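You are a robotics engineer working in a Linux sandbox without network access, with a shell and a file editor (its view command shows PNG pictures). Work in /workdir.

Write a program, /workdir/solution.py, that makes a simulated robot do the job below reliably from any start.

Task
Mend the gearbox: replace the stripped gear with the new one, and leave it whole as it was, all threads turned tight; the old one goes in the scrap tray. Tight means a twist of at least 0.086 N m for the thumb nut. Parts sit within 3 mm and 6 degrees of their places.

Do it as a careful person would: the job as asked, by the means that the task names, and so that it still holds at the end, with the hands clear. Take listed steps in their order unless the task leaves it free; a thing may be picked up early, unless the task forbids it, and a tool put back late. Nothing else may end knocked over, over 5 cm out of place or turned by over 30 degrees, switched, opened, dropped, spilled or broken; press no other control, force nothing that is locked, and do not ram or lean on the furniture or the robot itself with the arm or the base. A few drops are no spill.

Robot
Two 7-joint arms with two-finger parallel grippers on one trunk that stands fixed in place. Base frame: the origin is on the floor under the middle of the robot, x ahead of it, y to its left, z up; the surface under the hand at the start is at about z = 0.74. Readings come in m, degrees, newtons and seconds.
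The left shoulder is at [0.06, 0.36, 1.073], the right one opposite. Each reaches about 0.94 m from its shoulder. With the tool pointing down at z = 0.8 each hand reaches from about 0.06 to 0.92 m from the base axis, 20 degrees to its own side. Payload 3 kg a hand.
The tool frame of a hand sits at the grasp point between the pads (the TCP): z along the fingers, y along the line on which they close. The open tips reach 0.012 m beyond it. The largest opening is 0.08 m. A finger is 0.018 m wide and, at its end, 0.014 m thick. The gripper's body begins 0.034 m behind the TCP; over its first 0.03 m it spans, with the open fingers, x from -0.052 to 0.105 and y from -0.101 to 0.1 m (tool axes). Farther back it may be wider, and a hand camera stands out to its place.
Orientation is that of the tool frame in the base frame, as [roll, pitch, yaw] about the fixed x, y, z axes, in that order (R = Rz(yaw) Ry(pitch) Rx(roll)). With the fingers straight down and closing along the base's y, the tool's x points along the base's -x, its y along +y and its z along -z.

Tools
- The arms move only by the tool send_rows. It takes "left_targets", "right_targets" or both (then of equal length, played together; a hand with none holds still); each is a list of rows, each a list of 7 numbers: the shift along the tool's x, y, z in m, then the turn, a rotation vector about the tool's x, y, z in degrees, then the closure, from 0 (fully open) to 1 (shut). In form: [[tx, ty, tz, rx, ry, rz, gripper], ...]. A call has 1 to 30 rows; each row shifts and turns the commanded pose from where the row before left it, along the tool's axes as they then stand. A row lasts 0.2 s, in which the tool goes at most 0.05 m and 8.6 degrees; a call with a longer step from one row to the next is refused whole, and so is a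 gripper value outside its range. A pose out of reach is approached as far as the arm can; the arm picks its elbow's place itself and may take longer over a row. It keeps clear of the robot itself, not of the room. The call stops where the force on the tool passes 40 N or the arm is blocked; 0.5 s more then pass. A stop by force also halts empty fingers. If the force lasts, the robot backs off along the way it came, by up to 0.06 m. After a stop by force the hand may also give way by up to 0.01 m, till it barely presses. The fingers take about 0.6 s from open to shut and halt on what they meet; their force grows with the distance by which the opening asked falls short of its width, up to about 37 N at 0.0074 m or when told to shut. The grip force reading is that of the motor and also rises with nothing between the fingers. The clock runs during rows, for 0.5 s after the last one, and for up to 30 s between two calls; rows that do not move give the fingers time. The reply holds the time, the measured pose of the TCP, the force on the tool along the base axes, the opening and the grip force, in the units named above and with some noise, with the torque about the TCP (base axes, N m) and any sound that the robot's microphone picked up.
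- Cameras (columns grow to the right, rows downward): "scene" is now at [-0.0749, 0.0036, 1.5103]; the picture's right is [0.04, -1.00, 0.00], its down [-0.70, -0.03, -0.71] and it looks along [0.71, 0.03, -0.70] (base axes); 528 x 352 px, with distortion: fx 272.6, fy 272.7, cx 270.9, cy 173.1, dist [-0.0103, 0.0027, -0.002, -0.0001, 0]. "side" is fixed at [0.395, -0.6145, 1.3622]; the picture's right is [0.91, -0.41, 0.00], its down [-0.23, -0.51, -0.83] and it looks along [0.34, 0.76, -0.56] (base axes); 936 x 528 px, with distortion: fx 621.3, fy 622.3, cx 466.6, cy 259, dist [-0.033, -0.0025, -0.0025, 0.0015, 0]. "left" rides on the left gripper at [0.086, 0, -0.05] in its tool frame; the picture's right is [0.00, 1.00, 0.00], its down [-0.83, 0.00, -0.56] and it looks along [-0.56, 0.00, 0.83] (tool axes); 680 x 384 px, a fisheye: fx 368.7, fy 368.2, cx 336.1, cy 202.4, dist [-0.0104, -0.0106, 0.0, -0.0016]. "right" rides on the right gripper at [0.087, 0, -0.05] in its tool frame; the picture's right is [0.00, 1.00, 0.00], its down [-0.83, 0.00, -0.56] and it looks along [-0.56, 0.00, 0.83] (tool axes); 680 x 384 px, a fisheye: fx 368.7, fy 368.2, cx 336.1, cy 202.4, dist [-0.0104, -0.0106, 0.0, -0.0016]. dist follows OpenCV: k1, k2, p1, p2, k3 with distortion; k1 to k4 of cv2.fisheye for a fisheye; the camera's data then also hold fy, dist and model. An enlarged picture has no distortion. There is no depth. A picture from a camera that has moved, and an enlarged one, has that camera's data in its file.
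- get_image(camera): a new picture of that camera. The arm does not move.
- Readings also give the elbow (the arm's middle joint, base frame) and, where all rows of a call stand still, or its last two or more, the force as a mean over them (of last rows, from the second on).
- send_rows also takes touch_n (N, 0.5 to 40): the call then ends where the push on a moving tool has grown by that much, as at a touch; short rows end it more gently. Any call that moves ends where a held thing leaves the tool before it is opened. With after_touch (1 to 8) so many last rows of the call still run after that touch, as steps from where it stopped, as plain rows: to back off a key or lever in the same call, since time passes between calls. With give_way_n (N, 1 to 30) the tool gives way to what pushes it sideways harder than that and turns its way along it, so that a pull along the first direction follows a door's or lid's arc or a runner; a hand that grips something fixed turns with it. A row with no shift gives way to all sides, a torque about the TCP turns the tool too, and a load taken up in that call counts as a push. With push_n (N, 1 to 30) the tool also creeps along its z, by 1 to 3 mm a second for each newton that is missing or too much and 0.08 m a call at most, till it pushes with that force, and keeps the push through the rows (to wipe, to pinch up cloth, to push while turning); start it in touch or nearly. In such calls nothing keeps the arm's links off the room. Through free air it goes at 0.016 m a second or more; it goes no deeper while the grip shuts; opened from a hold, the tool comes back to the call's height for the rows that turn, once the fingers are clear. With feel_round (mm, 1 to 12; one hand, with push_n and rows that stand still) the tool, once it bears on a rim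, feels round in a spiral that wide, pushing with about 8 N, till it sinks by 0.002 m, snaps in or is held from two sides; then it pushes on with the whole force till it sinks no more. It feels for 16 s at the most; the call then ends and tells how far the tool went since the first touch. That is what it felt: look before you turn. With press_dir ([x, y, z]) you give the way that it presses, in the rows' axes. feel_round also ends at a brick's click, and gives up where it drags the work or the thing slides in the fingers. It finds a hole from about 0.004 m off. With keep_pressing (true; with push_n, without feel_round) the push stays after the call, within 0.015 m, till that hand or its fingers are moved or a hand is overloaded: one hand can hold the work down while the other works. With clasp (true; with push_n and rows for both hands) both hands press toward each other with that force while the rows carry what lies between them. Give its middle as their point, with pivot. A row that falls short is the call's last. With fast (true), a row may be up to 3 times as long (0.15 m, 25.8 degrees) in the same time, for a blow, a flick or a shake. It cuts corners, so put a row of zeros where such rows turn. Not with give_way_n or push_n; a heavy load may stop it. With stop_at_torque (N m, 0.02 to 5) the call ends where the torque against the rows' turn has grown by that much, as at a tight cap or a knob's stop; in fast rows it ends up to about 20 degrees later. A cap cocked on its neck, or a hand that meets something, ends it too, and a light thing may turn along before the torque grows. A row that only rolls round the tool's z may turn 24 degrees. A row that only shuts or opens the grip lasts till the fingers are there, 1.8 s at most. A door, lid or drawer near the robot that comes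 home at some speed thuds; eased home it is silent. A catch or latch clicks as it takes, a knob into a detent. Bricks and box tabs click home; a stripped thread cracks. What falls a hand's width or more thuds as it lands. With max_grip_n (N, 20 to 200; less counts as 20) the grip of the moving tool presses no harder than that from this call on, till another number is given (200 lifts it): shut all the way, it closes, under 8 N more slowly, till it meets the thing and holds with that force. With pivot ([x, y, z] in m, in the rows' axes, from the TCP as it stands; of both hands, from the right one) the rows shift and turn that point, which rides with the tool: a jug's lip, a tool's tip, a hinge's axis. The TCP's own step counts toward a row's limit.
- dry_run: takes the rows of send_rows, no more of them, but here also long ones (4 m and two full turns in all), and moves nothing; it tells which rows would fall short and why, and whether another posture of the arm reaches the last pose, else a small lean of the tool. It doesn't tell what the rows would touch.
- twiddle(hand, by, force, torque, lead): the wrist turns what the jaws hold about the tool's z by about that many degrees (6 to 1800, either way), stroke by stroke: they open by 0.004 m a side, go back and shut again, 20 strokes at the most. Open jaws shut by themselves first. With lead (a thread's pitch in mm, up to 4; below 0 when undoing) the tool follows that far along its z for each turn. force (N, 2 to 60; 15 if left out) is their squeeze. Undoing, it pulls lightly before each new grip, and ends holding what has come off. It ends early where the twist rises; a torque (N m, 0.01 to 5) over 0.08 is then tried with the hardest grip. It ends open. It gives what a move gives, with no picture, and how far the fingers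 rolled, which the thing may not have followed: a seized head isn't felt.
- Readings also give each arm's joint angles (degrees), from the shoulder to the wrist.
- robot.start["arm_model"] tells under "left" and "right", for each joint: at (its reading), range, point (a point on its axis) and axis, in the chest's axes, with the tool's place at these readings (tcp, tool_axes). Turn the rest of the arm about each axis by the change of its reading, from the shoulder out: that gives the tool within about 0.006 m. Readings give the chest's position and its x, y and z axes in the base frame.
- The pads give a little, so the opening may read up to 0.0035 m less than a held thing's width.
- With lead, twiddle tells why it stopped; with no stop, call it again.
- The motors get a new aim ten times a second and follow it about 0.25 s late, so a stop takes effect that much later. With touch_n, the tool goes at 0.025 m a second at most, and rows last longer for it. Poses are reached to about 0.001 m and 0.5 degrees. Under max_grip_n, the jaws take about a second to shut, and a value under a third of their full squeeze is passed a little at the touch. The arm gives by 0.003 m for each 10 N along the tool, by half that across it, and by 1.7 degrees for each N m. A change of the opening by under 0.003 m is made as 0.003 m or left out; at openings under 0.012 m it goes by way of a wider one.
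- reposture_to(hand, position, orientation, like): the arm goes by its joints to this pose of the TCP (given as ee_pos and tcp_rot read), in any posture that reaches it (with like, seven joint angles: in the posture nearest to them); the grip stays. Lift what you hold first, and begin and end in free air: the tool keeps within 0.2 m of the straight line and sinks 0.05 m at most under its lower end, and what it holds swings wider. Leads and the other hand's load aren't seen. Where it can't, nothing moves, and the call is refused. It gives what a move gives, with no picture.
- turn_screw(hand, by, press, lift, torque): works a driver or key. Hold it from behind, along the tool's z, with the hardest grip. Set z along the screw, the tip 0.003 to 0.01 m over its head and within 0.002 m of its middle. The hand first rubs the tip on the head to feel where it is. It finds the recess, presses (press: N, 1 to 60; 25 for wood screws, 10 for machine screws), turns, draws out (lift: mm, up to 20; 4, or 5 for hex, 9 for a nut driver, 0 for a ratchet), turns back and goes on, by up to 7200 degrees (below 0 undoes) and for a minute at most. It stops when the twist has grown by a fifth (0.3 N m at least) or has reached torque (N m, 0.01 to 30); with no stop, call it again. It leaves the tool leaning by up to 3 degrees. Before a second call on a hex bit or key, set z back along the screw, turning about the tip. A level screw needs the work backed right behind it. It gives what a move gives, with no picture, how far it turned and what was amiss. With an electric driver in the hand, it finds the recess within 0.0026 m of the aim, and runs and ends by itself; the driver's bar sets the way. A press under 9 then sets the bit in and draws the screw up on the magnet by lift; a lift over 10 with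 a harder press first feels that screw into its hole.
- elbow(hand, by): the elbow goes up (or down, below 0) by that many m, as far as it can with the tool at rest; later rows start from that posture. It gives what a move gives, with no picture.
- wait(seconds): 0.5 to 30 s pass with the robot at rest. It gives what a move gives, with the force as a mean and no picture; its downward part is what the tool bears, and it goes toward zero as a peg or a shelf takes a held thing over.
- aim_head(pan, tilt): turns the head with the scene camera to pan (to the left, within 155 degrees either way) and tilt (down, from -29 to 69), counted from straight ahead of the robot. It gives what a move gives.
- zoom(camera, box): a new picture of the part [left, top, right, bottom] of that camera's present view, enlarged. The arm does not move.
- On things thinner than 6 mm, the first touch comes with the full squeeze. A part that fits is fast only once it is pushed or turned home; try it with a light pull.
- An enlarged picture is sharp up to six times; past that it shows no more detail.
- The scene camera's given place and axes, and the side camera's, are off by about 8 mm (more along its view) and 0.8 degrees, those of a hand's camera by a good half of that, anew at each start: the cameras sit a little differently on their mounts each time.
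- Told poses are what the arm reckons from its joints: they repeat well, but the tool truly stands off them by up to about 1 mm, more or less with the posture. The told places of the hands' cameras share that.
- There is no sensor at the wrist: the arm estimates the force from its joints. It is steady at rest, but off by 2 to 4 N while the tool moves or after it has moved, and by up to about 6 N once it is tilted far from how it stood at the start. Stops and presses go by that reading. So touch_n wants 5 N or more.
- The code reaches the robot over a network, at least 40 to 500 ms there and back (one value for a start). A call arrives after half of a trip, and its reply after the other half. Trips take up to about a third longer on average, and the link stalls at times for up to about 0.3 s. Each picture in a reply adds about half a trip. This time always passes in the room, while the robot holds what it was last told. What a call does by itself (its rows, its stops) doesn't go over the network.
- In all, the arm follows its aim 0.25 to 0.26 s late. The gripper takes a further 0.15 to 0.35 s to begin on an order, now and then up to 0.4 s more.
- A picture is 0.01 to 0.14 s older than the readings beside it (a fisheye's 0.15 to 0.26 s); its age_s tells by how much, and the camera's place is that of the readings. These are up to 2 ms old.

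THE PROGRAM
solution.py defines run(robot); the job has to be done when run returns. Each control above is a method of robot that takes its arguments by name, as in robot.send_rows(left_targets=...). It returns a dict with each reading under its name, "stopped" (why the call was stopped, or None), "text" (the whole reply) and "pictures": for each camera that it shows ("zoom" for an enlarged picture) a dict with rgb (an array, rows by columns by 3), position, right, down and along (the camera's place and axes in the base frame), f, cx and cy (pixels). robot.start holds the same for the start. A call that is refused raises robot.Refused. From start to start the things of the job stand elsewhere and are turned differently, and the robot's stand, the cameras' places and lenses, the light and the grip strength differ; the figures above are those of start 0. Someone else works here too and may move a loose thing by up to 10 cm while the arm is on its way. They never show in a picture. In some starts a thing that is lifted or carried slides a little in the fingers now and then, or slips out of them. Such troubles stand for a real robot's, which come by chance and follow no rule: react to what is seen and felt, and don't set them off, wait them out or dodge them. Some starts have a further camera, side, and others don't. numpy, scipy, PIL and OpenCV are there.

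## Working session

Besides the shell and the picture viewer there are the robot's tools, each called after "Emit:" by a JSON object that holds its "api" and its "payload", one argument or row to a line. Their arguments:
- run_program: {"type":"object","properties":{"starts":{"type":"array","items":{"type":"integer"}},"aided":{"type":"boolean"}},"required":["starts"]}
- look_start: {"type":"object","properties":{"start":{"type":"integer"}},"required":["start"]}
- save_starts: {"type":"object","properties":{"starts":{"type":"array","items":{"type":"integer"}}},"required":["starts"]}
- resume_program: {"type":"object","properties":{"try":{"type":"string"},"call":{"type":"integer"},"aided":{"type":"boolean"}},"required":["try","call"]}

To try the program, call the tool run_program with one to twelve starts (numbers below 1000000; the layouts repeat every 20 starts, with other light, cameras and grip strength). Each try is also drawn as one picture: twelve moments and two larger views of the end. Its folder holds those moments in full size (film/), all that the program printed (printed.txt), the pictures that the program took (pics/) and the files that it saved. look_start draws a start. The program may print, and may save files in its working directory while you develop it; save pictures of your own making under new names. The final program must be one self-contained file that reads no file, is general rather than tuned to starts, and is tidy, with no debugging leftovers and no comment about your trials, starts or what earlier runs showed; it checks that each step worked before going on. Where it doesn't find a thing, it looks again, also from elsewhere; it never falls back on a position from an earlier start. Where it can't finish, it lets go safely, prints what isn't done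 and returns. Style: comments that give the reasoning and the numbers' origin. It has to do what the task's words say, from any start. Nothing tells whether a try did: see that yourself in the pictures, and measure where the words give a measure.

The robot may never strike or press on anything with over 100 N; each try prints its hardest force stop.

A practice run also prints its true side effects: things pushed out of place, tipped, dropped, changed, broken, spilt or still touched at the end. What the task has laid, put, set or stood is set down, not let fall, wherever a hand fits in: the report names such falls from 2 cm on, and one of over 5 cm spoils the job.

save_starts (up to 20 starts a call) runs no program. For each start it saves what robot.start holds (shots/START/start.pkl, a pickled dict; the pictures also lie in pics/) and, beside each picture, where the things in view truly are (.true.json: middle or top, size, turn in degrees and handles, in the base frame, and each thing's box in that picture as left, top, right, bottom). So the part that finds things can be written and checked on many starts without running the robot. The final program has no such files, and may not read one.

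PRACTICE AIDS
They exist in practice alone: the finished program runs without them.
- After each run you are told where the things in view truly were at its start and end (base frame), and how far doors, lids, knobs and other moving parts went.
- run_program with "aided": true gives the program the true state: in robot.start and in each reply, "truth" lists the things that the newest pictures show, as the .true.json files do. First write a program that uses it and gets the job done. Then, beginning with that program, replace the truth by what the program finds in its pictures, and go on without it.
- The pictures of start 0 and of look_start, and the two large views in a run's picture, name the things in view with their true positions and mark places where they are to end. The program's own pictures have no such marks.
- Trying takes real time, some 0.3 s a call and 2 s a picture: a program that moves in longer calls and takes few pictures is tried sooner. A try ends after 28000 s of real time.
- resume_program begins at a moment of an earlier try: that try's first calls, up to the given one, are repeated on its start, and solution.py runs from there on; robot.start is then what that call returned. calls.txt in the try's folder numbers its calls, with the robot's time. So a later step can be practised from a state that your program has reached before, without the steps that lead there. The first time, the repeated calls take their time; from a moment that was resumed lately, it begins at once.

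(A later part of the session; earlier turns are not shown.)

```bash
cd /workdir && sed -n 1,420p src/d_job.py
```

```text
# The job


class Job:
    def __init__(self, robot):
        readings = dict(robot.start)
        self.arms = [Arm(robot, readings, name) for name in ("right", "left")]
        self.arm = None                 # the one at work; the other waits aside
        self.grip = None                # how it holds its part
        self.table = TABLE_Z
        self.head_error = np.zeros(3)
        self.box = self.leaflet = None  # poses of the gearbox and of the leaflet's foot behind it
        self.tray = None
        self.survey = None              # the table as it was at first
        self.misses = 0                 # close looks that showed nothing
        self.scrapped = False           # the stripped gear was last set down in the tray
        self.nuts = [Part("thumb nut", NUT), Part("thumb nut", NUT)]
        self.cover = Part("cover", COVER)
        self.spacer = Part("spacer", SPACER)
        self.output = Part("output gear", OUTPUT)
        self.old = Part("stripped gear", OLD)
        self.new = Part("new gear", NEW)
        self.parts = [*self.nuts, self.cover, self.spacer, self.output, self.old, self.new]

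    def others(self, part):
        """The other parts, as far as their places are known."""
        return [other for other in self.parts if other.pose and other is not part]

    # Getting about

    @property
    def ceiling(self):
        """The height at which to cross; a cover that is held askew may hang far down."""
        askew = self.arm.held is self.cover and not self.grip.plain
        return self.table + TRAVEL + 0.09 * askew

    def rise(self):
        if self.arm.aim[2] < self.ceiling - 0.003:
            self.arm.move(raised(self.arm.aim, self.ceiling))

    def travel(self, xy, z, yaw, lean=0.0):
        """Go up, across over everything, and down."""
        self.rise()
        heights = [z] if z >= self.ceiling else [self.ceiling, z]
        self.arm.move(*(raised(xy, height) for height in heights), yaw=yaw, lean=lean)

    def retire(self):
        """Take the arm at work aside, out of the other's way and of the head camera's view."""
        if self.arm:
            self.rise()
            self.arm.rest()
            self.arm = None

    def switch(self, arm):
        if arm is not self.arm:
            self.retire()
            self.arm = arm

    def use(self, place, goal=None):
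        """Choose the arm for a place: one that also reaches the goal, by preference the one at work."""
        def cost(arm):
            beyond = 0 if goal is None else arm.shortfall(goal)
            return (100 * arm.shortfall(place) + (beyond > 0) + beyond
                    + 0.1 * (arm is not self.arm) + 0.01 * arm.stretch(place))
        self.switch(min(self.arms, key=cost))

    def work_yaw(self):
        """The yaw in the wrist's mid-range at which the fingers close across the gearbox."""
        return nearest(self.box.heading, self.arm.middle_yaw(self.box.middle), 180)

    def on_box(self, along, across, height):
        return raised(self.box.middle + self.box.axes @ [along, across, 0], self.table + height)

    def from_box(self, place):
        """The distance from the line between the studs."""
        along, across = ((place - self.box.middle) @ self.box.axes).T[:2]
        return np.hypot(np.maximum(np.abs(along) - STUD_SPAN, 0), across).T

    def from_leaflet(self, place):
        return (self.leaflet.middle - place)[..., :2] @ self.leaflet.axes[:2, 0]

    # Looking

    def head_views(self):
        """The table ahead, then to either side."""
        self.retire()
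        for pan in (0, 25, -25):
            self.arms[0].call("aim_head", pan=pan, tilt=48)
            # The middle half of the picture spans the metre of table that the arms reach.
            reply = self.arms[0].call("zoom", camera="scene", box=[128, 85, 400, 267])
            yield View(reply["pictures"]["zoom"], self.head_error)

    def look(self, target, half, height=LOOK):
        """Two views of the target from opposite sides, so that the camera's errors cancel."""
        arm, place = self.arm, target.copy()
        if self.leaflet:    # the turning hand needs 0.11 all round, of which the leaflet's lean gives 0.08
            place -= max(0, 0.035 - self.from_leaflet(place)) * self.leaflet.axes[:, 0]
        stretch = arm.stretch(place)
        xy = arm.shoulder + (place[:2] - arm.shoulder) * np.clip(stretch, NEAR, REACH) / stretch
        twist = (0, 40, -40)[self.misses % 3]   # after a miss, so that glare and shadows fall elsewhere
        first, second = sorted(arm.middle_yaw(xy) + twist + np.array([-90, 90]),
                               key=lambda yaw: abs(yaw - arm.aim_angles()[0]))
        self.travel(xy, target[2] + height, first)
        arm.must([STILL])   # a picture may be 0.26 s old
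        views = [arm.view(target, half)]
        arm.must(arm.roll(second) + [STILL])
        return views + [arm.view(target, half)]

    def overview(self, place):
        """Maps of the table round a place, from high above it."""
        self.use(place)
        return [Survey(view, self.table + 0.008) for view in self.look(raised(place, self.table), 0.2, 0.28)]

    def fit_both(self, views, kind, xy, floor, taken):
        """Fit a standing part in each view by itself, and make one pose of the two."""
        a, b = (fit_standing(view, kind, xy, floor, taken) for view in views)
        score = min(a.score, b.score)
        if score < kind.doubt[0] or a.upright != b.upright:
            return Pose(None)
        middle = (a.middle + b.middle) / 2
        if self.arm.camera_error is None:
            # At a known height the views differ by twice the camera's error across the line of
            # sight, and the part's size tells the error along it.
            sight = np.mean([(view.eye - middle) @ view.hand_axes for view in views], 0)
            self.arm.camera_error = ((b.middle - middle) @ views[0].hand_axes
                                     + (2 / (a.scale + b.scale) - 1) * sight)
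        else:
            crossed, miss = crossing(views, [a.middle, b.middle])
            if miss > 0.003:
                return Pose(None)
            if abs(crossed[2] - middle[2]) > 0.003:     # the crossing's height is good to 2 mm
                middle = crossed
        return Pose(middle, turned((a.heading + nearest(b.heading, a.heading, 180)) / 2, a.tilt), score)

    def recognise(self, views, part, xy, floor):
        """The part's pose near xy and about that floor, or None."""
        kind, (least, sure) = part.kind, part.kind.doubt
        # No part is inside another, save that the cover goes over them, and no nut is over the other.
        taken = [block for other in self.others(part) for block in other.blocks() if kind is not COVER]
        taken += [Block(other.pose.middle, np.eye(3), (0, 0, 0.03), kind.radius)
                  for other in self.others(part) if other.kind is kind]
        poses = [self.fit_both(views, kind, xy, floor, taken)]
        low = floor < self.table + 0.04
        if poses[0].score < sure and self.box:
            # It may lie any way up: on the table, in the tray, or anywhere on the gearbox.
            floors = self.table + (np.array([0, 0.005]) if low else np.arange(0.062, STUD_TOP + 0.003, 0.004))
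            poses.append(fit_tumbled(views, kind, xy, floors, taken))
            if low and max(pose.score for pose in poses) < least and kind is not COVER:
                # The gearbox may hide it from one side.
                single = [fit_tumbled([view], kind, xy, [floor], taken) for view in views]
                poses += [pose for pose in single if pose.score > sure - 0.03]
        pose = max(poses, key=lambda pose: pose.score)
        if pose.score < least:
            return None
        if kind is SPACER and pose.tilt > 90:   # it is the same at both ends
            pose = pose.flipped()
        if kind is COVER and pose.axes[:, 0] @ part.pose.axes[:, 0] < 0:    # so is the cover, but
            pose.axes = pose.axes * [-1, -1, 1]                             # it goes back as it was
        return pose

    def inspect(self, part, xy, floor, again=True):
        """Look closely for the part near xy, at about that height. Return whether it is there."""
        views = self.look(raised(xy, floor + part.kind.height), SPAN + part.kind.radius + 0.005)
        pose = self.recognise(views, part, xy, floor)
        if not pose:
            self.misses += 1
            return False
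        part.pose, part.fallen = pose, False
        if again and (distance(pose.middle, xy) > 0.015 or abs(part.foot - floor) > 0.015):
            return self.inspect(part, pose.middle, part.foot, again=False)
        return True

    def places_for(self, part):
        """Places at which to look for a part, at the height of its floor; the likeliest first."""
        last = (part.pose or self.box).middle
        # Things that were there from the start, and the other nut, only look like it.
        known = [xy for xy, _ in self.survey.candidates(part.kind) if part.pose]
        known += [other.pose.middle for other in self.others(part) if other.kind is part.kind]

        def by_distance(places):
            return sorted(places, key=lambda place: distance(place, last))

        def likely(surveys):
            found = [(distance(xy, last) - 0.3 * clear, raised(xy, self.table)) for survey in surveys
                     for xy, clear in survey.candidates(part.kind)
                     if min(arm.shortfall(xy) for arm in self.arms) < 0.05 and self.from_box(xy) > 0.02
                     and self.from_leaflet(xy) > 0 and all(distance(xy, other) > 0.02 for other in known)]
            return [place for _, place in sorted(found, key=lambda item: item[0])[:4]]

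        on_top = by_distance(self.on_box(along, 0, 0.085) for along in (-0.03, 0.03))
        if part.pose:
            if not part.fallen:
                yield raised(last, part.foot)
            elif self.from_box(last) > 0.04:
                yield raised(last, self.table)
            if self.from_box(last) < 0.07:
                yield from on_top
            yield from likely(self.overview(last))
        else:
            yield from likely([self.survey])
        yield from likely(self.overview(self.box.middle + [0.09, 0, 0]))    # hidden from the head
        for view in self.head_views():
            yield from likely([Survey(view, self.table + 0.008)])
        yield from on_top
        yield from by_distance(self.on_box(along, across, 0) for along in (-0.09, 0, 0.09)
                               for across in (-0.05, 0.05))

    def locate(self, part, goal=None):
        """Find the part's pose, with the arm that is to carry it to the goal."""
        for _ in range(2):
            tried = []
            for place in self.places_for(part):
                if all(math.dist(place, other) > 0.02 for other in tried):
                    tried.append(place)
                    self.use(place, goal)
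                    if self.inspect(part, place, place[2]):
                        if self.arm.shortfall(part.pose.middle):
                            self.use(part.pose.middle, goal)
                        return
        raise Stuck(f"the {part.name} is nowhere to be seen")

    def find_gearbox(self):
        """Find the nuts, and on them measure the errors of all three cameras."""
        for view in self.head_views():
            seen = Survey(view, self.table + NUT.seat + 0.009).nuts_on_cover()
            if seen and self.inspect_nuts(seen):
                break
        else:
            raise Stuck("no gearbox is to be seen")
        a, b = (nut.pose.middle for nut in self.nuts)
        self.box = Pose((a + b) / 2, turned(bearing(b - a)))
        self.head_error[:2] = (self.box.middle - np.mean(seen, 0))[:2]
        view.eye += self.head_error
        self.survey = Survey(view, self.table + 0.008)
        self.tray = self.survey.tray()
        self.leaflet = self.survey.leaflet(raised(self.box.middle, self.table))
        # The fingertips have to work 2.5 mm over the cover, so its height is felt.
        self.travel(self.box.middle, self.ceiling, self.work_yaw())
        higher = self.feel_top(self.cover, self.box.middle, 0.02)
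        self.table += higher
        for arm in self.arms:
            if arm.camera_error is not None:
                arm.camera_error[0] -= higher * 0.087 / (LOOK + 0.05)   # the parallax of that height
        for part in self.parts:
            self.mark_seat(part, (part.pose or self.box).middle)

    def inspect_nuts(self, seen):
        """The farther arm looks at one nut, then the nearer arm at both."""
        far, near = sorted(self.arms, key=lambda arm: -arm.stretch(np.mean(seen, 0)))
        pairs = sorted(zip(self.nuts, seen), key=lambda pair: far.stretch(pair[1]))
        for arm, (nut, xy) in ((far, pairs[0]), (near, pairs[0]), (near, pairs[1])):
            self.switch(arm)
            if not self.inspect(nut, xy, self.table + NUT.seat) and arm is near:
                return False
        return abs(distance(*(nut.pose.middle for nut in self.nuts)) - 2 * STUD_SPAN) < 0.004

    def mark_seat(self, part, xy):
        part.seat = Pose(raised(xy, self.table + part.kind.seat + part.kind.height / 2), self.box.axes)
        if part is not self.new:
            part.pose = part.seat

    def find_tray(self):
        """See the tray from where the hand is, which is about over its last known place."""
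        view = self.arm.view(raised(self.tray, self.table), 0.2)
        self.tray = Survey(view, self.table + 0.015).tray()
        if self.tray is None:
            raise Setback("the scrap tray is not where it was")

    # Choosing a grip

    def blocks(self, part):
        """What stands round a part."""
        blocks = [Block(self.on_box(0, 0, (low + high) / 2), self.box.axes, (length, width, (high - low) / 2))
                  for length, width, low, high in ((0.075, 0.04, 0, 0.006),             # base plate
                                                   (0.054, 0.012, 0, 0.06),             # legs and motor
                                                   (0.062, 0.028, 0.06, COVER.seat))]   # housing
        blocks += [Block(raised(other.seat.middle, self.table), np.eye(3), (0, 0, other.kind.entry), 0.003)
                   for other in (*self.nuts, self.output, self.old)]                    # studs, shafts
        blocks += [block for other in self.others(part) for block in other.blocks()]
        if self.tray is not None and distance(self.tray, part.pose.middle) > 0.05:
            blocks.append(Block(raised(self.tray, self.table), np.eye(3), (0, 0, 0.022), 0.065))
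        leaning = self.leaflet.axes @ turned(0, 27)
        return blocks + [Block(self.leaflet.middle + 0.1 * leaning[:, 0], leaning, (0.1, 0.3, 0.3))]

    def cover_grips(self, part):
        """Across the width, which the fingers then level; anywhere along it, if need be."""
        pose, middle = part.pose, self.arm.middle_yaw(part.pose.middle)
        if abs(pose.axes[2, 1]) > 0.7:
            return      # it lies on its side
        level = Pose(pose.middle, turned(pose.heading, math.degrees(math.atan2(-pose.axes[2, 0], pose.axes[2, 2]))))
        for turn, along, up, lean in product((0, 180), (0, -0.025, 0.025, -0.048, 0.048), (0.009, -0.009), LEANS):
            # Turn 0 leaves it the same way round on the gearbox.
            yaw = nearest(pose.heading + self.work_yaw() - self.box.heading + turn, middle)
            grip = Grip(COVER, level if not pose.upright or pose.tilt > 2 else Pose(pose.middle, turned(pose.heading)),
                        pose.middle + level.axes @ [along, 0, up], yaw, lean, COVER.width, 0.024)
            yield grip, 0.02 * (turn > 0 and grip.plain) + 0.1 * abs(along) - 0.2 * (grip.place - pose.middle)[2]

    def grips(self, part):
        """Ways to take a round part as it lies, each with a cost for its drawbacks."""
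        kind, pose, arm = part.kind, part.pose, self.arm
        middle, toward = arm.middle_yaw(pose.middle), bearing(pose.axes[:, 2])
        yaws = [nearest(toward, middle), nearest(toward + 180, middle), *np.arange(middle - 135, middle + 136, 15)]
        low, high, radius, _ = max(kind.drums, key=lambda drum: drum[2])
        for yaw, lean in product(yaws, LEANS):
            if pose.tilt < 25:  # by the hub
                place = pose.middle + (kind.grip - kind.height / 2) * pose.axes[:, 2]
                yield (Grip(kind, pose, place + (hand_depth(lean) - TIP) * UP, yaw, lean, kind.width),
                       0.00002 * abs(yaw - middle - 15 * arm.side))
                continue
            # Tipped: across the widest drum and square to the axis, so that leaning the hand
            # turns the axis up. A grip askew only serves to get the part into the open.
            centre = pose.middle + (low + high - kind.height) / 2 * pose.axes[:, 2]
            axes = tool_axes(yaw, lean)
            for aside in (-0.005, 0, 0.005):    # where on the pads' width it comes to lie
                place = centre - aside * axes[:, 0]
                back = max(0, part.foot + 0.0015 + hand_depth(lean) - place[2]) / -axes[2, 2]
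                yield (Grip(kind, pose, place - back * axes[:, 2], yaw, lean, 2 * radius),
                       0.03 * abs(axes[:, 1] @ pose.axes[:, 2]) + 3 * max(0, back - 0.008) + 0.1 * abs(aside))

    def choose_grip(self, part):
        """The best grip that has not failed before, and how near the hand comes to anything."""
        arm, blocks, options = self.arm, self.blocks(part), []
        if part is self.cover:
            blocks += part.blocks()
        for grip, cost in self.cover_grips(part) if part is self.cover else self.grips(part):
            # The wrist, 0.21 up the hand, has to be within reach, and bends outward by 35 degrees.
            wrist = grip.place - 0.21 * tool_axes(grip.yaw, grip.lean)[:, 2]
            cost += 10 * (max(0, arm.shortfall(wrist) - 0.01) + (abs(grip.yaw - arm.middle_yaw(wrist)) > 139)
                          + max(0, arm.stretch(wrist) - arm.stretch(grip.place) - 0.12)
                          + max(0, self.table + hand_depth(grip.lean) - grip.place[2]))
            cost += 0.2 * sum(math.dist(grip.place, failed.place) < 0.01
                              and abs(nearest(grip.yaw - failed.yaw, 0, 180)) < 25 for failed in part.failed_grips)
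            if part.pose.upright:
                cost += 0.008 * (not grip.plain) + 0.0002 * abs(grip.lean)
            else:
                cost += 0.4 * grip.release()[1]
            options += [(cost, grip), (cost + 0.015, replace(grip, play=0.008))]
            if grip.lean:
                options += [(cost + 0.01, replace(grip, slanted=True))]
        best = (math.inf, None, -1)
        for cost, grip in sorted(options, key=lambda option: option[0]):
            if cost > best[0]:
                break
            room = gaps(grip.sweep(), blocks)
            cost += 20 * np.maximum(0.006 - room, 0).sum()
            if cost < best[0]:
                best = (cost, grip, room.min())
        return best[1:]

    # Taking and leaving

    def pick(self, part):
        """Take the part, which has just been located, and lift it."""
        arm, kind = self.arm, part.kind
        if part.on_axis:
            standing = Pose(part.pose.middle, self.box.axes)
            self.grip = Grip(kind, standing, standing.middle + (kind.grip - kind.height / 2) * UP,
                             self.work_yaw(), 0, kind.width)
        else:
            self.grip, room = self.choose_grip(part)
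            if kind is COVER and room < 0 and (not self.grip or part.foot < self.table + 0.04):
                self.drag_cover()
                raise Setback("the cover had to be pulled clear first")
        if part.on_axis and kind is NUT:
            self.unscrew(part)
        else:
            self.close_on(part, self.grip)
        self.rise()

    def close_on(self, part, grip):
        arm, start = self.arm, grip.place + 0.05 * grip.way_out
        arm.set_gap(grip.width + grip.play)
        self.travel(start, max(start[2], self.ceiling), grip.yaw, grip.lean)
        part.failed_grips.append(grip)
        if arm.feel(start, 12):
            raise Setback(f"the hand does not get to the {part.name}")
        arm.feel(grip.place)
        slack = 0.002 if part.pose.upright else 0.4 * grip.width
        if math.dist(arm.pos, grip.place) > 0.005 or not arm.take(part, grip.width - slack, grip.width + 0.003):
            arm.open(grip.width + grip.play)
            arm.move(start)
            raise Setback(f"the fingers missed the {part.name}")
        part.failed_grips.pop()
        if grip.slanted:
            arm.move(start)

    def drag_cover(self):
        """With a fingertip, pull the cover into the open, or from its side over onto its rim."""
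        arm, pose, blocks = self.arm, self.cover.pose, self.blocks(self.cover)
        shifts = np.linspace(0, 0.08, 5)[:, None, None]
        edges = pose.middle + np.vstack([outline(0.01, z, COVER.stretch)[0] for z in (-0.017, 0.017)]) @ pose.axes.T
        on_side = abs(pose.axes[2, 1]) > 0.7

        def drawback(way):
            end = pose.middle + 0.08 * way
            return (np.maximum(-gaps(edges + shifts[1:] * way, blocks), 0).sum() + arm.shortfall(end)
                    - 0.1 * min(self.from_box(end), 0.16) + 0.004 * on_side * (way @ pose.axes[:, 2]))

        way = min((raised(unit(angle), 0) for angle in range(0, 360, 15)), key=drawback)
        place = pose.middle + 0.01 * way + (0.017 + TIP) * UP
        yaw = max(arm.middle_yaw(place) + np.arange(-135, 136, 15), key=lambda yaw: gaps(
            place + shifts * way + hand_outline(0) @ tool_axes(yaw).T, blocks).min())
        arm.set_gap(0)
        self.travel(place, self.ceiling, yaw)
        arm.feel(raised(place, self.table + TIP))
        arm.send(arm.path([arm.aim + 0.08 * way], 0.005), push_n=6)
        self.cover.pose, self.cover.fallen = Pose(arm.pos, pose.axes), True

    def set_down(self, xy, floor, yaw):
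        """Stand the held part down by touch, as upright as the hand can turn it."""
        arm, grip, part = self.arm, self.grip, self.arm.held
        lean = 0 if grip.plain else grip.release()[0]
        held = grip.held(yaw, lean)
        xy, z = xy[:2] - held.middle[:2], floor + max(grip.height(lean), hand_depth(lean))
        self.travel(xy, z + 0.035, yaw, lean)
        arm.feel(raised(xy, z - 0.008), expected=z)
        if grip.plain and arm.pos[2] > z + 0.011:   # it slides in the fingers by less than that
            self.survey.bare[distance(self.survey.places, xy) < part.kind.radius] = False
```

```bash
cd /workdir && sed -n '421,$p' src/d_job.py
```

```text
            raise Setback(f"something is in the way of the {part.name}")
        part.pose = Pose(raised(arm.pos + held.middle, floor + part.kind.depth(held.axes)), held.axes)
        part.fallen = not held.upright
        arm.open(arm.opening + 0.016)
        self.rise()

    def free_spot(self, part, room, least=NEAR, most=REACH):
        """A place on the bare table in front, near the gearbox and if possible for both arms."""
        places = self.survey.places
        clear = ndimage.distance_transform_edt(self.survey.bare) * Survey.CELL
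        for other in self.others(part):
            clear = np.minimum(clear, distance(places, other.pose.middle) - other.kind.radius)
        if self.tray is not None:
            clear = np.minimum(clear, distance(places, self.tray) - 0.07)
        # The gripper's body, 0.1 to either side, must stay off the housing.
        stretch = self.arm.stretch(places)
        usable = ((self.from_box(places) > 0.15) & (places[..., 0] < self.box.middle[0] - 0.05)
                  & (places[..., 0] > 0.33) & (stretch > least + 0.03) & (stretch < most - 0.015))
        farther = np.max([arm.stretch(places) for arm in self.arms], 0)
        cost = (distance(places, self.box.middle) + 20 * np.maximum(room - clear, 0)
                + 3 * np.maximum(farther - REACH + 0.015, 0))
        return places[usable][cost[usable].argmin()]

    def park(self):
        """Leave the held part on the table."""
        arm, grip, part = self.arm, self.grip, self.arm.held
        if grip.plain:
            self.set_down(self.free_spot(part, part.kind.radius + 0.04), self.table, self.work_yaw())
            return
        # The hand leans toward the shoulder: its wrist is then up to 0.17 nearer than the part,
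        # and 0.1 farther when it comes back to turn the part some more.
        xy = self.free_spot(part, 0.13, NEAR + 0.12, REACH - 0.09)
        away = bearing(xy[:2] - arm.shoulder)
        self.set_down(xy, self.table, away + 180 * arm.side * (grip.release()[0] > 0))

    def feel_top(self, part, xy, margin):
        """Press on a part in its place. Return how much higher it is than it should be."""
        arm, top = self.arm, self.table + part.kind.seat + part.kind.height + TIP
        arm.move(raised(xy, top + margin))
        arm.open(0.0095)    # astride the shafts and studs, yet on the narrowest hub
        arm.feel(raised(xy, top - margin), expected=top)
        height = arm.pos[2] - top
        self.rise()
        return height

    # Nuts

    def stroke(self, sense, force):
        """Let go of the nut, roll back, grip, and turn it down (1) or up (-1) along its thread."""
        arm, rows = self.arm, STROKE // 24
        start = arm.middle_yaw(arm.aim) + sense * STROKE / 2
        arm.set_gap(0.028)
        arm.must([STILL, *arm.roll(start), [*STILL, 1]]
                 + [[0, 0, sense * PITCH * 24 / 360, 0, 0, sense * 24]] * rows, max_grip_n=force)
        if abs(arm.opening - NUT.width) > 0.003:
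            raise Setback("the fingers missed the thumb nut")

    def unscrew(self, nut):
        """Turn the nut until it follows a light pull, and hold it."""
        arm, xy, z = self.arm, nut.pose.middle, self.table + NUT.seat + NUT.grip
        arm.set_gap(0.032)
        self.travel(xy, z + 0.025, self.grip.yaw)
        if arm.feel(raised(xy, z)):
            raise Setback("the fingers do not get round the thumb nut")
        needed = math.ceil(THREAD / PITCH * 360 / STROKE)
        for count in range(1, needed + 8):
            # A light grip centres itself best, but the first stroke has to break the nut loose.
            self.stroke(-1, 20 if 1 < count < needed else GRIP_N)
            if count >= needed:
                if not arm.send(arm.path([arm.aim + 0.006 * UP], 0.003), touch_n=9):
                    arm.held, arm.held_width = nut, arm.opening
                    return
                arm.open(0.028)
                arm.move(raised(arm.aim, z + THREAD))
        raise Setback("the thumb nut does not come off")

    def screw(self):
        """Run the nut, which rests on the start of its thread, down and make it tight."""
        arm, xy, z = self.arm, self.arm.pos, self.table + NUT.seat + NUT.grip
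        arm.must([[0, 0, 0, 0, 0, 20]] * 6, push_n=5)   # pressed on, so that the thread catches
        arm.open(0.028)
        arm.move(raised(xy, z + THREAD))
        for _ in range(int(THREAD / PITCH * 360 / STROKE) - 1):
            self.stroke(1, 20)
        arm.open(0.028)
        arm.must(arm.roll(arm.middle_yaw(xy)))
        # The last turn is left to twiddle, which measures the twist. It is tight once the torque
        # is reached again with hardly any further turn.
        for _ in range(8):
            arm.move(raised(xy, z))
            reply = arm.call("twiddle", hand=arm.name, by=360, force=15, lead=PITCH * 1000, torque=TIGHT_NM)
            arm.resync()
            arm.set_gap(arm.opening)
            if "torque asked" in (reply["stopped"] or "") and abs(reply["fingers rolled"]) < 30:
                return
        raise Setback("the thumb nut does not get tight")

    # The steps. Each returns whether it is done, and otherwise is called again.

    def find_shafts(self, spacer):
        """The spacer marks the output shaft, 0.021 from the middle; the idler's is 0.009 beyond it."""
        self.use(self.box.middle)
        if not self.inspect(spacer, self.box.middle, self.table + SPACER.seat, again=False):
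            raise Setback("the spacer is not to be seen in the gearbox")
        side = np.sign((spacer.pose.middle - self.box.middle) @ self.box.axes[:, 0])
        for part, along in ((spacer, 0.021), (self.output, 0.021), (self.old, -0.009), (self.new, -0.009)):
            self.mark_seat(part, self.on_box(side * along, 0, 0))
        return True

    def take_off(self, part):
        untouched = part.pose is part.seat
        self.locate(part)
        if untouched and part.on_axis and part is not self.cover:
            part.seat = Pose(raised(part.pose.middle, part.seat.middle[2]), self.box.axes)
        if part.foot > self.table + 0.02 or self.from_box(part.pose.middle) < 0.1:
            self.pick(part)     # one that has fallen clear of the gearbox may wait where it is
            self.park()
        return True

    def scrap(self, part):
        if self.tray is None:
            self.tray = next((tray for view in self.head_views()
                              if (tray := Survey(view, self.table + 0.015).tray()) is not None), None)
        if self.tray is None:
            raise Setback("the scrap tray is nowhere to be seen")
        self.locate(part, self.tray)
        # If it fell into the tray, it is set down there afresh, unless the fingers cannot get it.
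        if distance(part.pose.middle, self.tray) < 0.07 and (self.scrapped or len(part.failed_grips) > 2):
            self.find_tray()
            if distance(part.pose.middle, self.tray) < 0.04 and part.foot < self.table + 0.012:
                return True
        self.scrapped = False
        self.pick(part)
        for _ in range(3):
            if self.arm.shortfall(self.tray) or not self.grip.plain:
                break
            self.travel(self.tray, self.ceiling, self.work_yaw())
            self.find_tray()
            if distance(self.tray, self.arm.pos) < 0.015:
                self.set_down(self.tray, self.table + 0.004, self.work_yaw())
                self.scrapped = True
                return False    # the next call sees whether it is in
        self.park()
        return False

    def put_on(self, part):
        kind, seat = part.kind, part.seat.middle
        self.locate(part, seat)
        self.pick(part)
        arm = self.arm
        if not self.grip.plain or arm.shortfall(seat) > 0.01:
            self.park()     # to be taken afresh, or by the other arm
            return False
        home = self.table + kind.seat + kind.grip + THREAD * (kind is NUT)
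        entry = self.table + kind.entry + kind.grip
        self.travel(seat, entry + 0.012, self.work_yaw())
        arm.feel(raised(seat, home - 0.004), expected=home)
        if arm.pos[2] > home + 0.002:
            arm.send([STILL] * 3, push_n=8, feel_round=4)
        if arm.pos[2] > home + 0.002 and kind.toothed:  # rock the teeth into mesh
            arm.send([[0, 0, 0, 0, 0, turn] for turn in [3] * 4 + [-3] * 4], push_n=8)
        if arm.pos[2] > entry - 0.0015:
            raise Setback(f"the {part.name} does not go on")
        part.pose = Pose(raised(arm.pos, seat[2]), self.box.axes)
        if kind is NUT:
            self.screw()
        else:
            arm.open(kind.width + 0.012)
        # The task allows 3 mm; the touch is good to about 1.
        return abs(self.feel_top(part, part.pose.middle, 0.012)) < 0.002

    def free_hand(self):
        """After a setback: park what is held, or let go and rise."""
        if self.arm and self.arm.held:
            self.rise()
            self.park()
        elif self.arm and self.arm.aim[2] < self.ceiling - 0.003:
            self.arm.open(self.arm.opening + 0.008)
            self.rise()

    def persist(self, step, part):
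        for _ in range(ROUNDS):
            try:
                self.free_hand()
                if step(part):
                    return
            except Setback as why:
                print(f"Setback: {why}.")
                self.arms[0].call("wait", seconds=2)    # for whatever has fallen to come to rest
        raise Stuck(f"gave up on the {part.name}")

    def mend(self):
        steps = [(self.take_off, "take off", part) for part in (*self.nuts, self.cover)]
        steps += [(self.find_shafts, "find", self.spacer)]
        steps += [(self.take_off, "take off", part) for part in (self.spacer, self.output)]
        steps += [(self.scrap, "scrap", self.old)]
        steps += [(self.put_on, "put on", part)
                  for part in (self.new, self.output, self.spacer, self.cover, *self.nuts)]
        steps += [(self.scrap, "check on", self.old)]
        try:
            for arm in self.arms:
                arm.rest()
            self.find_gearbox()
            while steps:
                step, _, part = steps[0]
                self.persist(step, part)
                steps.pop(0)
            print("The gearbox is mended.")
        except (Setback, Stuck) as why:
            print(f"Stopped: {why}. Not done:", ", ".join(f"{verb} the {part.name}" for _, verb, part in steps))
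        for _ in range(3):
            try:
                self.free_hand()
                self.retire()
                return
            except Setback as why:
                print(f"Setback: {why}.")


def run(robot):
    Job(robot).mend()
```

```bash
cd /workdir && cat mk.sh; echo ----; cat dev/hook.py; echo ----; cat dev/drill.py; echo ----; cat dev/mock.py; echo ----; cat dev/smoke.py; echo; cat dev/e.sh
```

```text
#!/bin/bash
# ./mk.sh -> final build; ./mk.sh dev [extra.py] -> with logging hook
cd /workdir; cat src/a_head.py src/b_vision.py src/c_arm.py src/d_job.py > solution.py
if [ -n "$1" ]; then cat dev/hook.py $2 >> solution.py; fi
python -m py_compile solution.py
----


# ---- development hook (not in the final program)
import pickle, time, traceback, os
from PIL import Image
class Spy:
    def __init__(s, robot):
        s.r=robot; s.start=robot.start; s.Refused=robot.Refused; s.log=open('log.txt','w'); s.n=0; s.truth=robot.start.get('truth',[]); s.pics=[]; s.t=0; s.cap=1700
    def note(s,*a): print(*a,file=s.log,flush=True)
    def __getattr__(s,name):
        f=getattr(s.r,name)
        def g(**k):
            try: o=f(**k)
            except s.Refused as e: s.note('REFUSED',name,e,k); raise
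            if s.t>s.cap: raise TimeoutError('cap')
            s.n+=1; s.t=o.get('time_s',s.t)
            if 'truth' in o: s.truth=o['truth']
            if name=='zoom': s.pics.append((s.n,k['camera'],o['pictures']['zoom'])); s.pics=s.pics[-4:]; s.note('  #%d zoom'%s.n,k['camera'],k['box'])
            h=k.get('hand') or ('left' if 'left_targets' in k else 'right' if 'right_targets' in k else None)
            if h:
                extra=[l for l in o['text'].split('\n') if not l.startswith(('left_','right_','time_s','chest','head pan','stopped in row','right joints','left joints','stops so far'))]
                s.note('  #%d'%s.n,name[:4],h[0],len(k.get(h+'_targets',[])),{a:b for a,b in k.items() if 'targets' not in a and a!='hand'} or '','t',o.get('time_s'),o.get(h+'_ee_pos'),o.get(h+'_tcp_rot'),'F',o.get(h+'_contact_force'),'op',o.get(h+'_opening'),'J',[round(x) for x in o.get(h+'_joint angles',[])],'STOP '+o['stopped'] if o['stopped'] else '',' / '.join(extra))
            return o
        return g
def _fmt(p): return p and p.middle is not None and '%s h%.0f t%.0f s%.2f'%((p.middle*1000).round(1).tolist(),p.heading,p.tilt,p.score)
_NAMES={'cover':'gearbox cover','spacer':'brass spacer'}
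def _wrap(name):
    f=getattr(Job,name)
    def g(s,*a,**k):
        r=s.robot; part=next((x for x in a if isinstance(x,Part)),None)
        if name in('take_off','scrap','put_on'): r.note('STEP',name,part.name,'t',r.t,'call',r.n)
        t0=time.process_time()
        try: o=f(s,*a,**k)
        except Setback as e:
            if name in('take_off','scrap','put_on','free_hand'): r.note('EVENT setback in',name,e)
            raise
        if name=='inspect':
            T=[t for t in r.truth if t['name']==_NAMES.get(part.name,part.name) and 'centre' in t]; T.sort(key=lambda t:distance(t['centre'],part.pose.middle if o else a[1]))
            r.note('SEEN' if o else 'EVENT unseen',part.name,s.arm.name,'at',(a[1][:2]*1000).round(),round(a[2],3),_fmt(part.pose) if o else '','cpu %.1f'%(time.process_time()-t0),T and 'TRUE %s y%.0f tilt %s'%(T[0]['centre'],T[0]['yaw'],T[0]['tilt']) or '')
        if name=='look':
            s.k=getattr(s,'k',0)+1; tag='k%03d'%s.k
            for i,v in enumerate(o): Image.fromarray(v.rgb.astype(np.uint8)).save('%s_%d.png'%(tag,i))
            pickle.dump({'pics':[{q:w for q,w in p[2].items() if q!='rgb'} for p in r.pics[-2:]],'eyes':[v.eye for v in o],'axes':[v.hand_axes for v in o],'target':a[0],'half':a[1],'truth':r.truth,'table':s.table},open(tag+'.pkl','wb')); r.note('  LOOK',tag)
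        if name=='choose_grip': g=o[0]; r.note('GRIP',part.name,g and 'yaw %.0f lean %s at %s play %s slant %s release %s'%(g.yaw,g.lean,(g.place*1000).round(),g.play,int(g.slanted),g.release()[0]),'room %.1f cpu %.1f'%(o[1]*1000,time.process_time()-t0))
        if name=='drag_cover': r.note('DRAG',s.arm.pos)
        if name=='set_down' and not s.grip.plain: r.note('DOWN',s.arm.pos,s.grip.release())
        if name=='feel_top': r.note('FELT',part.name,round(o*1000,1))
        if name=='find_gearbox': r.note('BOX',_fmt(s.box),'table',s.table,'head',s.head_error.round(3),'tray',s.tray,'leaflet',_fmt(s.leaflet),[x.camera_error.round(4) for x in s.arms])
        return o
    setattr(Job,name,g)
for _n in('take_off','scrap','put_on','free_hand','inspect','look','choose_grip','feel_top','find_gearbox','drag_cover','set_down'): _wrap(_n)
def experiment(job): job.mend()
def run(robot):
    spy=Spy(robot); job=Job(spy); job.robot=spy
    try: experiment(job)
    except Exception as e:
        spy.note(traceback.format_exc()); print('CRASH',repr(e)[:200])
----

# ---- stress: emulated slips over the gearbox
import random
_R=random.Random(); _S={}
_send=Arm.send
def _slip_send(s,rows,**k):
    plan=_S.get('plan')
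    if s.held and plan and not k and len(rows)>1:
        p,A,cut=s.aim.copy(),s.aim_axes.copy(),None
        for i,r in enumerate(rows):
            p=p+A@r[:3]; A=A@spun(r[3:6]); d=distance(p,s.held.seat.middle)
            if p[2]>0.87 and (d>=plan['d'] if plan['out'] else d<=plan['d']+0.001): cut=max(0,i-1); break
        if cut is not None and cut<26:
            _S['plan']=None; gap=float(np.clip(1-(s.opening+0.012)/0.08,0,1))
            s.robot.note('STRESS slip',s.held.name,'out' if plan['out'] else 'in','d %.3f'%plan['d'])
            rows=[list(r[:6]) for r in rows]+[STILL]*6
            rows=[[*r,1 if i<cut or i>cut+2 else gap] for i,r in enumerate(rows)][:30]
    return _send(s,rows,**k)
Arm.send=_slip_send
_pick=Job.pick
def _spick(s,part):
    key=(id(part),bool(part.on_axis)); _S['plan']=None
    if key not in _S:
        _S[key]=1
        if _R.random()<P_SLIP*(1.5 if part.kind is COVER else 1): _S['plan']={'out':bool(part.on_axis),'d':_R.choice([0,_R.uniform(0,0.03),_R.uniform(0,0.06)])}
    _pick(s,part)
Job.pick=_spick
def experiment(job):
    _R.seed(str(job.robot.start['left_ee_pos'])+SEED); job.robot.cap=2000; job.mend()
SEED='c'; P_SLIP=0.3
----
import sys,pickle,time,json,re; sys.path.insert(0,'dev')
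from data import *
src=''.join(open('src/%s.py'%n).read() for n in('a_head','b_vision','c_arm','d_job')); exec(src)
class R:
    class Refused(Exception): pass
    def __init__(s,n):
        s.n=n; s.start=pickle.load(open('shots/%d/start.pkl'%n,'rb')); s.r=dict(s.start); s.calls=0
        s.P={h:np.array(s.r[h+'_ee_pos']) for h in('left','right')}; s.A={h:Rotation.from_euler('xyz',s.r[h+'_tcp_rot'],degrees=True).as_matrix() for h in s.P}
        s.head=load(files('014_start%d/p002*.png'%n)[0]); s.w=0.0185
    def out(s,**k): s.calls+=1; return {**s.r,'stopped':None,**k}
    def send_rows(s,**k):
        h='left' if 'left_targets' in k else 'right'; rows=k[h+'_targets']; assert 1<=len(rows)<=30
        for r in rows:
            assert all(type(x) is float for x in r) and len(r)==7 and 0<=r[6]<=1,r
            assert np.linalg.norm(r[:3])<=.05 and (np.linalg.norm(r[3:6])<=8.6 or (r[3]==r[4]==0 and abs(r[5])<=24)),r
            s.P[h]=s.P[h]+s.A[h]@r[:3]; s.A[h]=s.A[h]@Rotation.from_rotvec(r[3:6],degrees=True).as_matrix()
        s.r[h+'_ee_pos']=s.P[h].tolist(); s.r[h+'_tcp_rot']=Rotation.from_matrix(s.A[h]).as_euler('xyz',degrees=True).tolist(); s.r[h+'_opening']=max(.08*(1-r[6]),s.w)
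        return s.out()
    def aim_head(s,**k): return s.out()
    def wait(s,**k): return s.out()
    def twiddle(s,**k): return s.out(**{'stopped':'torque asked','fingers rolled':2})
    def zoom(s,camera,box): assert all(type(b) is int for b in box) and min(box)>=0 and box[2]<=680 and box[3]<=384,box; return s.out(pictures={'zoom':s.head['pic']})
def make(n):
    r=R(n); j=Job(r); T={t['name']:t for t in r.head['truth'] if 'centre' in t}; c=np.array(T['gearbox cover']['centre'])
    world={j.cover:Pose(c,turned(90)),j.spacer:Pose(c+[0,-.021,.008]),j.output:Pose(c+[0,-.021,-.0055]),j.old:Pose(c+[0,.009,-.01]),j.new:Pose(np.array(T['new gear']['centre']) if 'new gear' in T else c+[.074,.005,-.075])}
    return r,j,c,world
def go(n,tip=None):
    r,j,c,world=make(n)
    def inspect(part,xy,floor,again=True):
        j.look(np.array([*xy[:2],floor+part.kind.height]),.06)
        if part not in world: world[part]=Pose(c+[0,.053*np.sign(xy[1]-c[1]),.023])
        if part.seat and tip and part.name==tip[0] and world[j.new].middle[2]>.8 and not hasattr(part,'x'):
            part.x=1; ax=turned(tip[2],tip[3]) if np.isscalar(tip[3]) else turned(tip[2])@spun(tip[3]); world[part]=Pose(np.array([*(c[:2]+tip[1]),.74+part.kind.depth(ax)]),ax)
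        j.arm.camera_error=np.zeros(3); part.pose=world[part]; part.fallen=False; return True
    j.inspect=inspect; j.find_tray=lambda:None
    def mk(a):
        def feel(place,force=6,expected=None): a.send(a.path([raised(place,expected or place[2])],.004)); return bool(expected)
        a.feel=feel
    for a in j.arms: mk(a)
    co,sd,ft,dr,un=j.close_on,j.set_down,j.feel_top,j.drag_cover,j.unscrew
    def pk(p,g): r.w=g.width; co(p,g); print(' pick',p.name,j.arm.name,round(g.yaw),g.lean,g.play,g.slanted,(g.place-p.pose.middle).round(3),end=';')
    def u2(p): r.w=NUT.width; un(p)
    def s2(xy,floor,yaw):
        p=j.arm.held; sd(xy,floor,yaw); t=p.pose.tilt; rest={NUT:(0,90,180),SPACER:(0,90,180),COVER:(0,180)}.get(p.kind,(0,124,144))
        t2=0 if t<50 else min(rest[1:],key=lambda q:abs(q-t)) if t<170 or p.kind is not NUT else 180
        ax=turned(bearing(p.pose.axes[:,2]),t2) if t2 and p.kind is not COVER else turned(p.pose.heading,t2)
        world[p]=Pose(raised(p.pose.middle,floor+p.kind.depth(ax)),ax); print(' down',xy[:2].round(2),round(yaw),j.grip.release()[0],round(t))
    def s3(p,xy,m): r.w=0; o=ft(p,xy,m); world[p]=p.pose or world[p]; return o
    def d2(): r.w=0; dr(); a=j.arm.pos; print(' drag',(a-world[j.cover].middle).round(3)); world[j.cover]=Pose(raised(a,.757),turned(world[j.cover].heading))
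    j.close_on,j.set_down,j.feel_top,j.drag_cover,j.unscrew=pk,s2,s3,d2,u2
    j.mend(); print('calls',r.calls)
if __name__=='__main__':
    go(5,('output gear',[-.05,-.095],20,144)); go(15,('thumb nut',[-.1,0],20,180))
----
# runs the built dev solution.py on the mock (vision stubbed at recognise level) to catch hook errors
import os,sys; os.chdir('/workdir'); exec(open('dev/mock.py').read().split("def go(")[0])
r,j0,c,world0=make(5); ns={}; exec(open('solution.py').read(),ns); os.makedirs('/tmp/smoke',exist_ok=True); os.chdir('/tmp/smoke')
W={'cover':world0[j0.cover],'spacer':world0[j0.spacer],'output gear':world0[j0.output],'stripped gear':world0[j0.old],'new gear':world0[j0.new]}
J=ns['Job']; A=ns['Arm']
def rec(s,views,part,xy,floor):
    s.arm.camera_error=np.zeros(3); r.w=0
    p=(part.pose if part.pose and part.seat and (part.pose is not part.seat) else W.get(part.name)) or Pose(c+[0,.053*np.sign(xy[1]-c[1]),.023])
    if part.fallen: p=Pose(raised(p.middle-[.1,0,0],.74+part.kind.height/2),turned(90))
    r.w=0 if part.name!='thumb nut' else .0185; r.part=part; return ns['Pose'](p.middle,p.axes,.9)
J.recognise=rec; J.find_tray=lambda s:None
def feel(a,place,force=6,expected=None): a.send(a.path([raised(place,expected or place[2])],.004)); return bool(expected)
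A.feel=feel; tk=A.take
def take(a,part,l,m): r.w=m-.003; return tk(a,part,l,m)
A.take=take
ns['run'](r); print(open('log.txt').read().count('\n'),'log lines'); os.system('grep -v "^  " log.txt | tail -n 12 | cut -c1-200')

#!/bin/bash
# e.sh run start [from-regex] [n]: compact event log
dev/ev.sh $1 $2 | sed -n "/${3:-BOX}/,\$p" | grep -v "^STEP" | sed 's/ cpu [0-9.]*//; s/thumb nut/nut/g; s/EVENT //; s/setback in [a-z_]* /! /; s/has slipped out of the fingers/SLIPPED/; s/stripped gear/old/g; s/output gear/out/g; s/new gear/new/g; s/\. / /g; s/ play 0.021//; s/ slant 0//; s/ at [-0-9]* [-0-9]* 0\.[0-9]* \([0-9]\)/ \1/; s/\([0-9][0-9][0-9]\)\.[0-9]/\1/g; s/SEEN //; s/tilt /t/; s/TRUE/T/' | uniq | cut -c1-120 | head -n ${4:-60}
```

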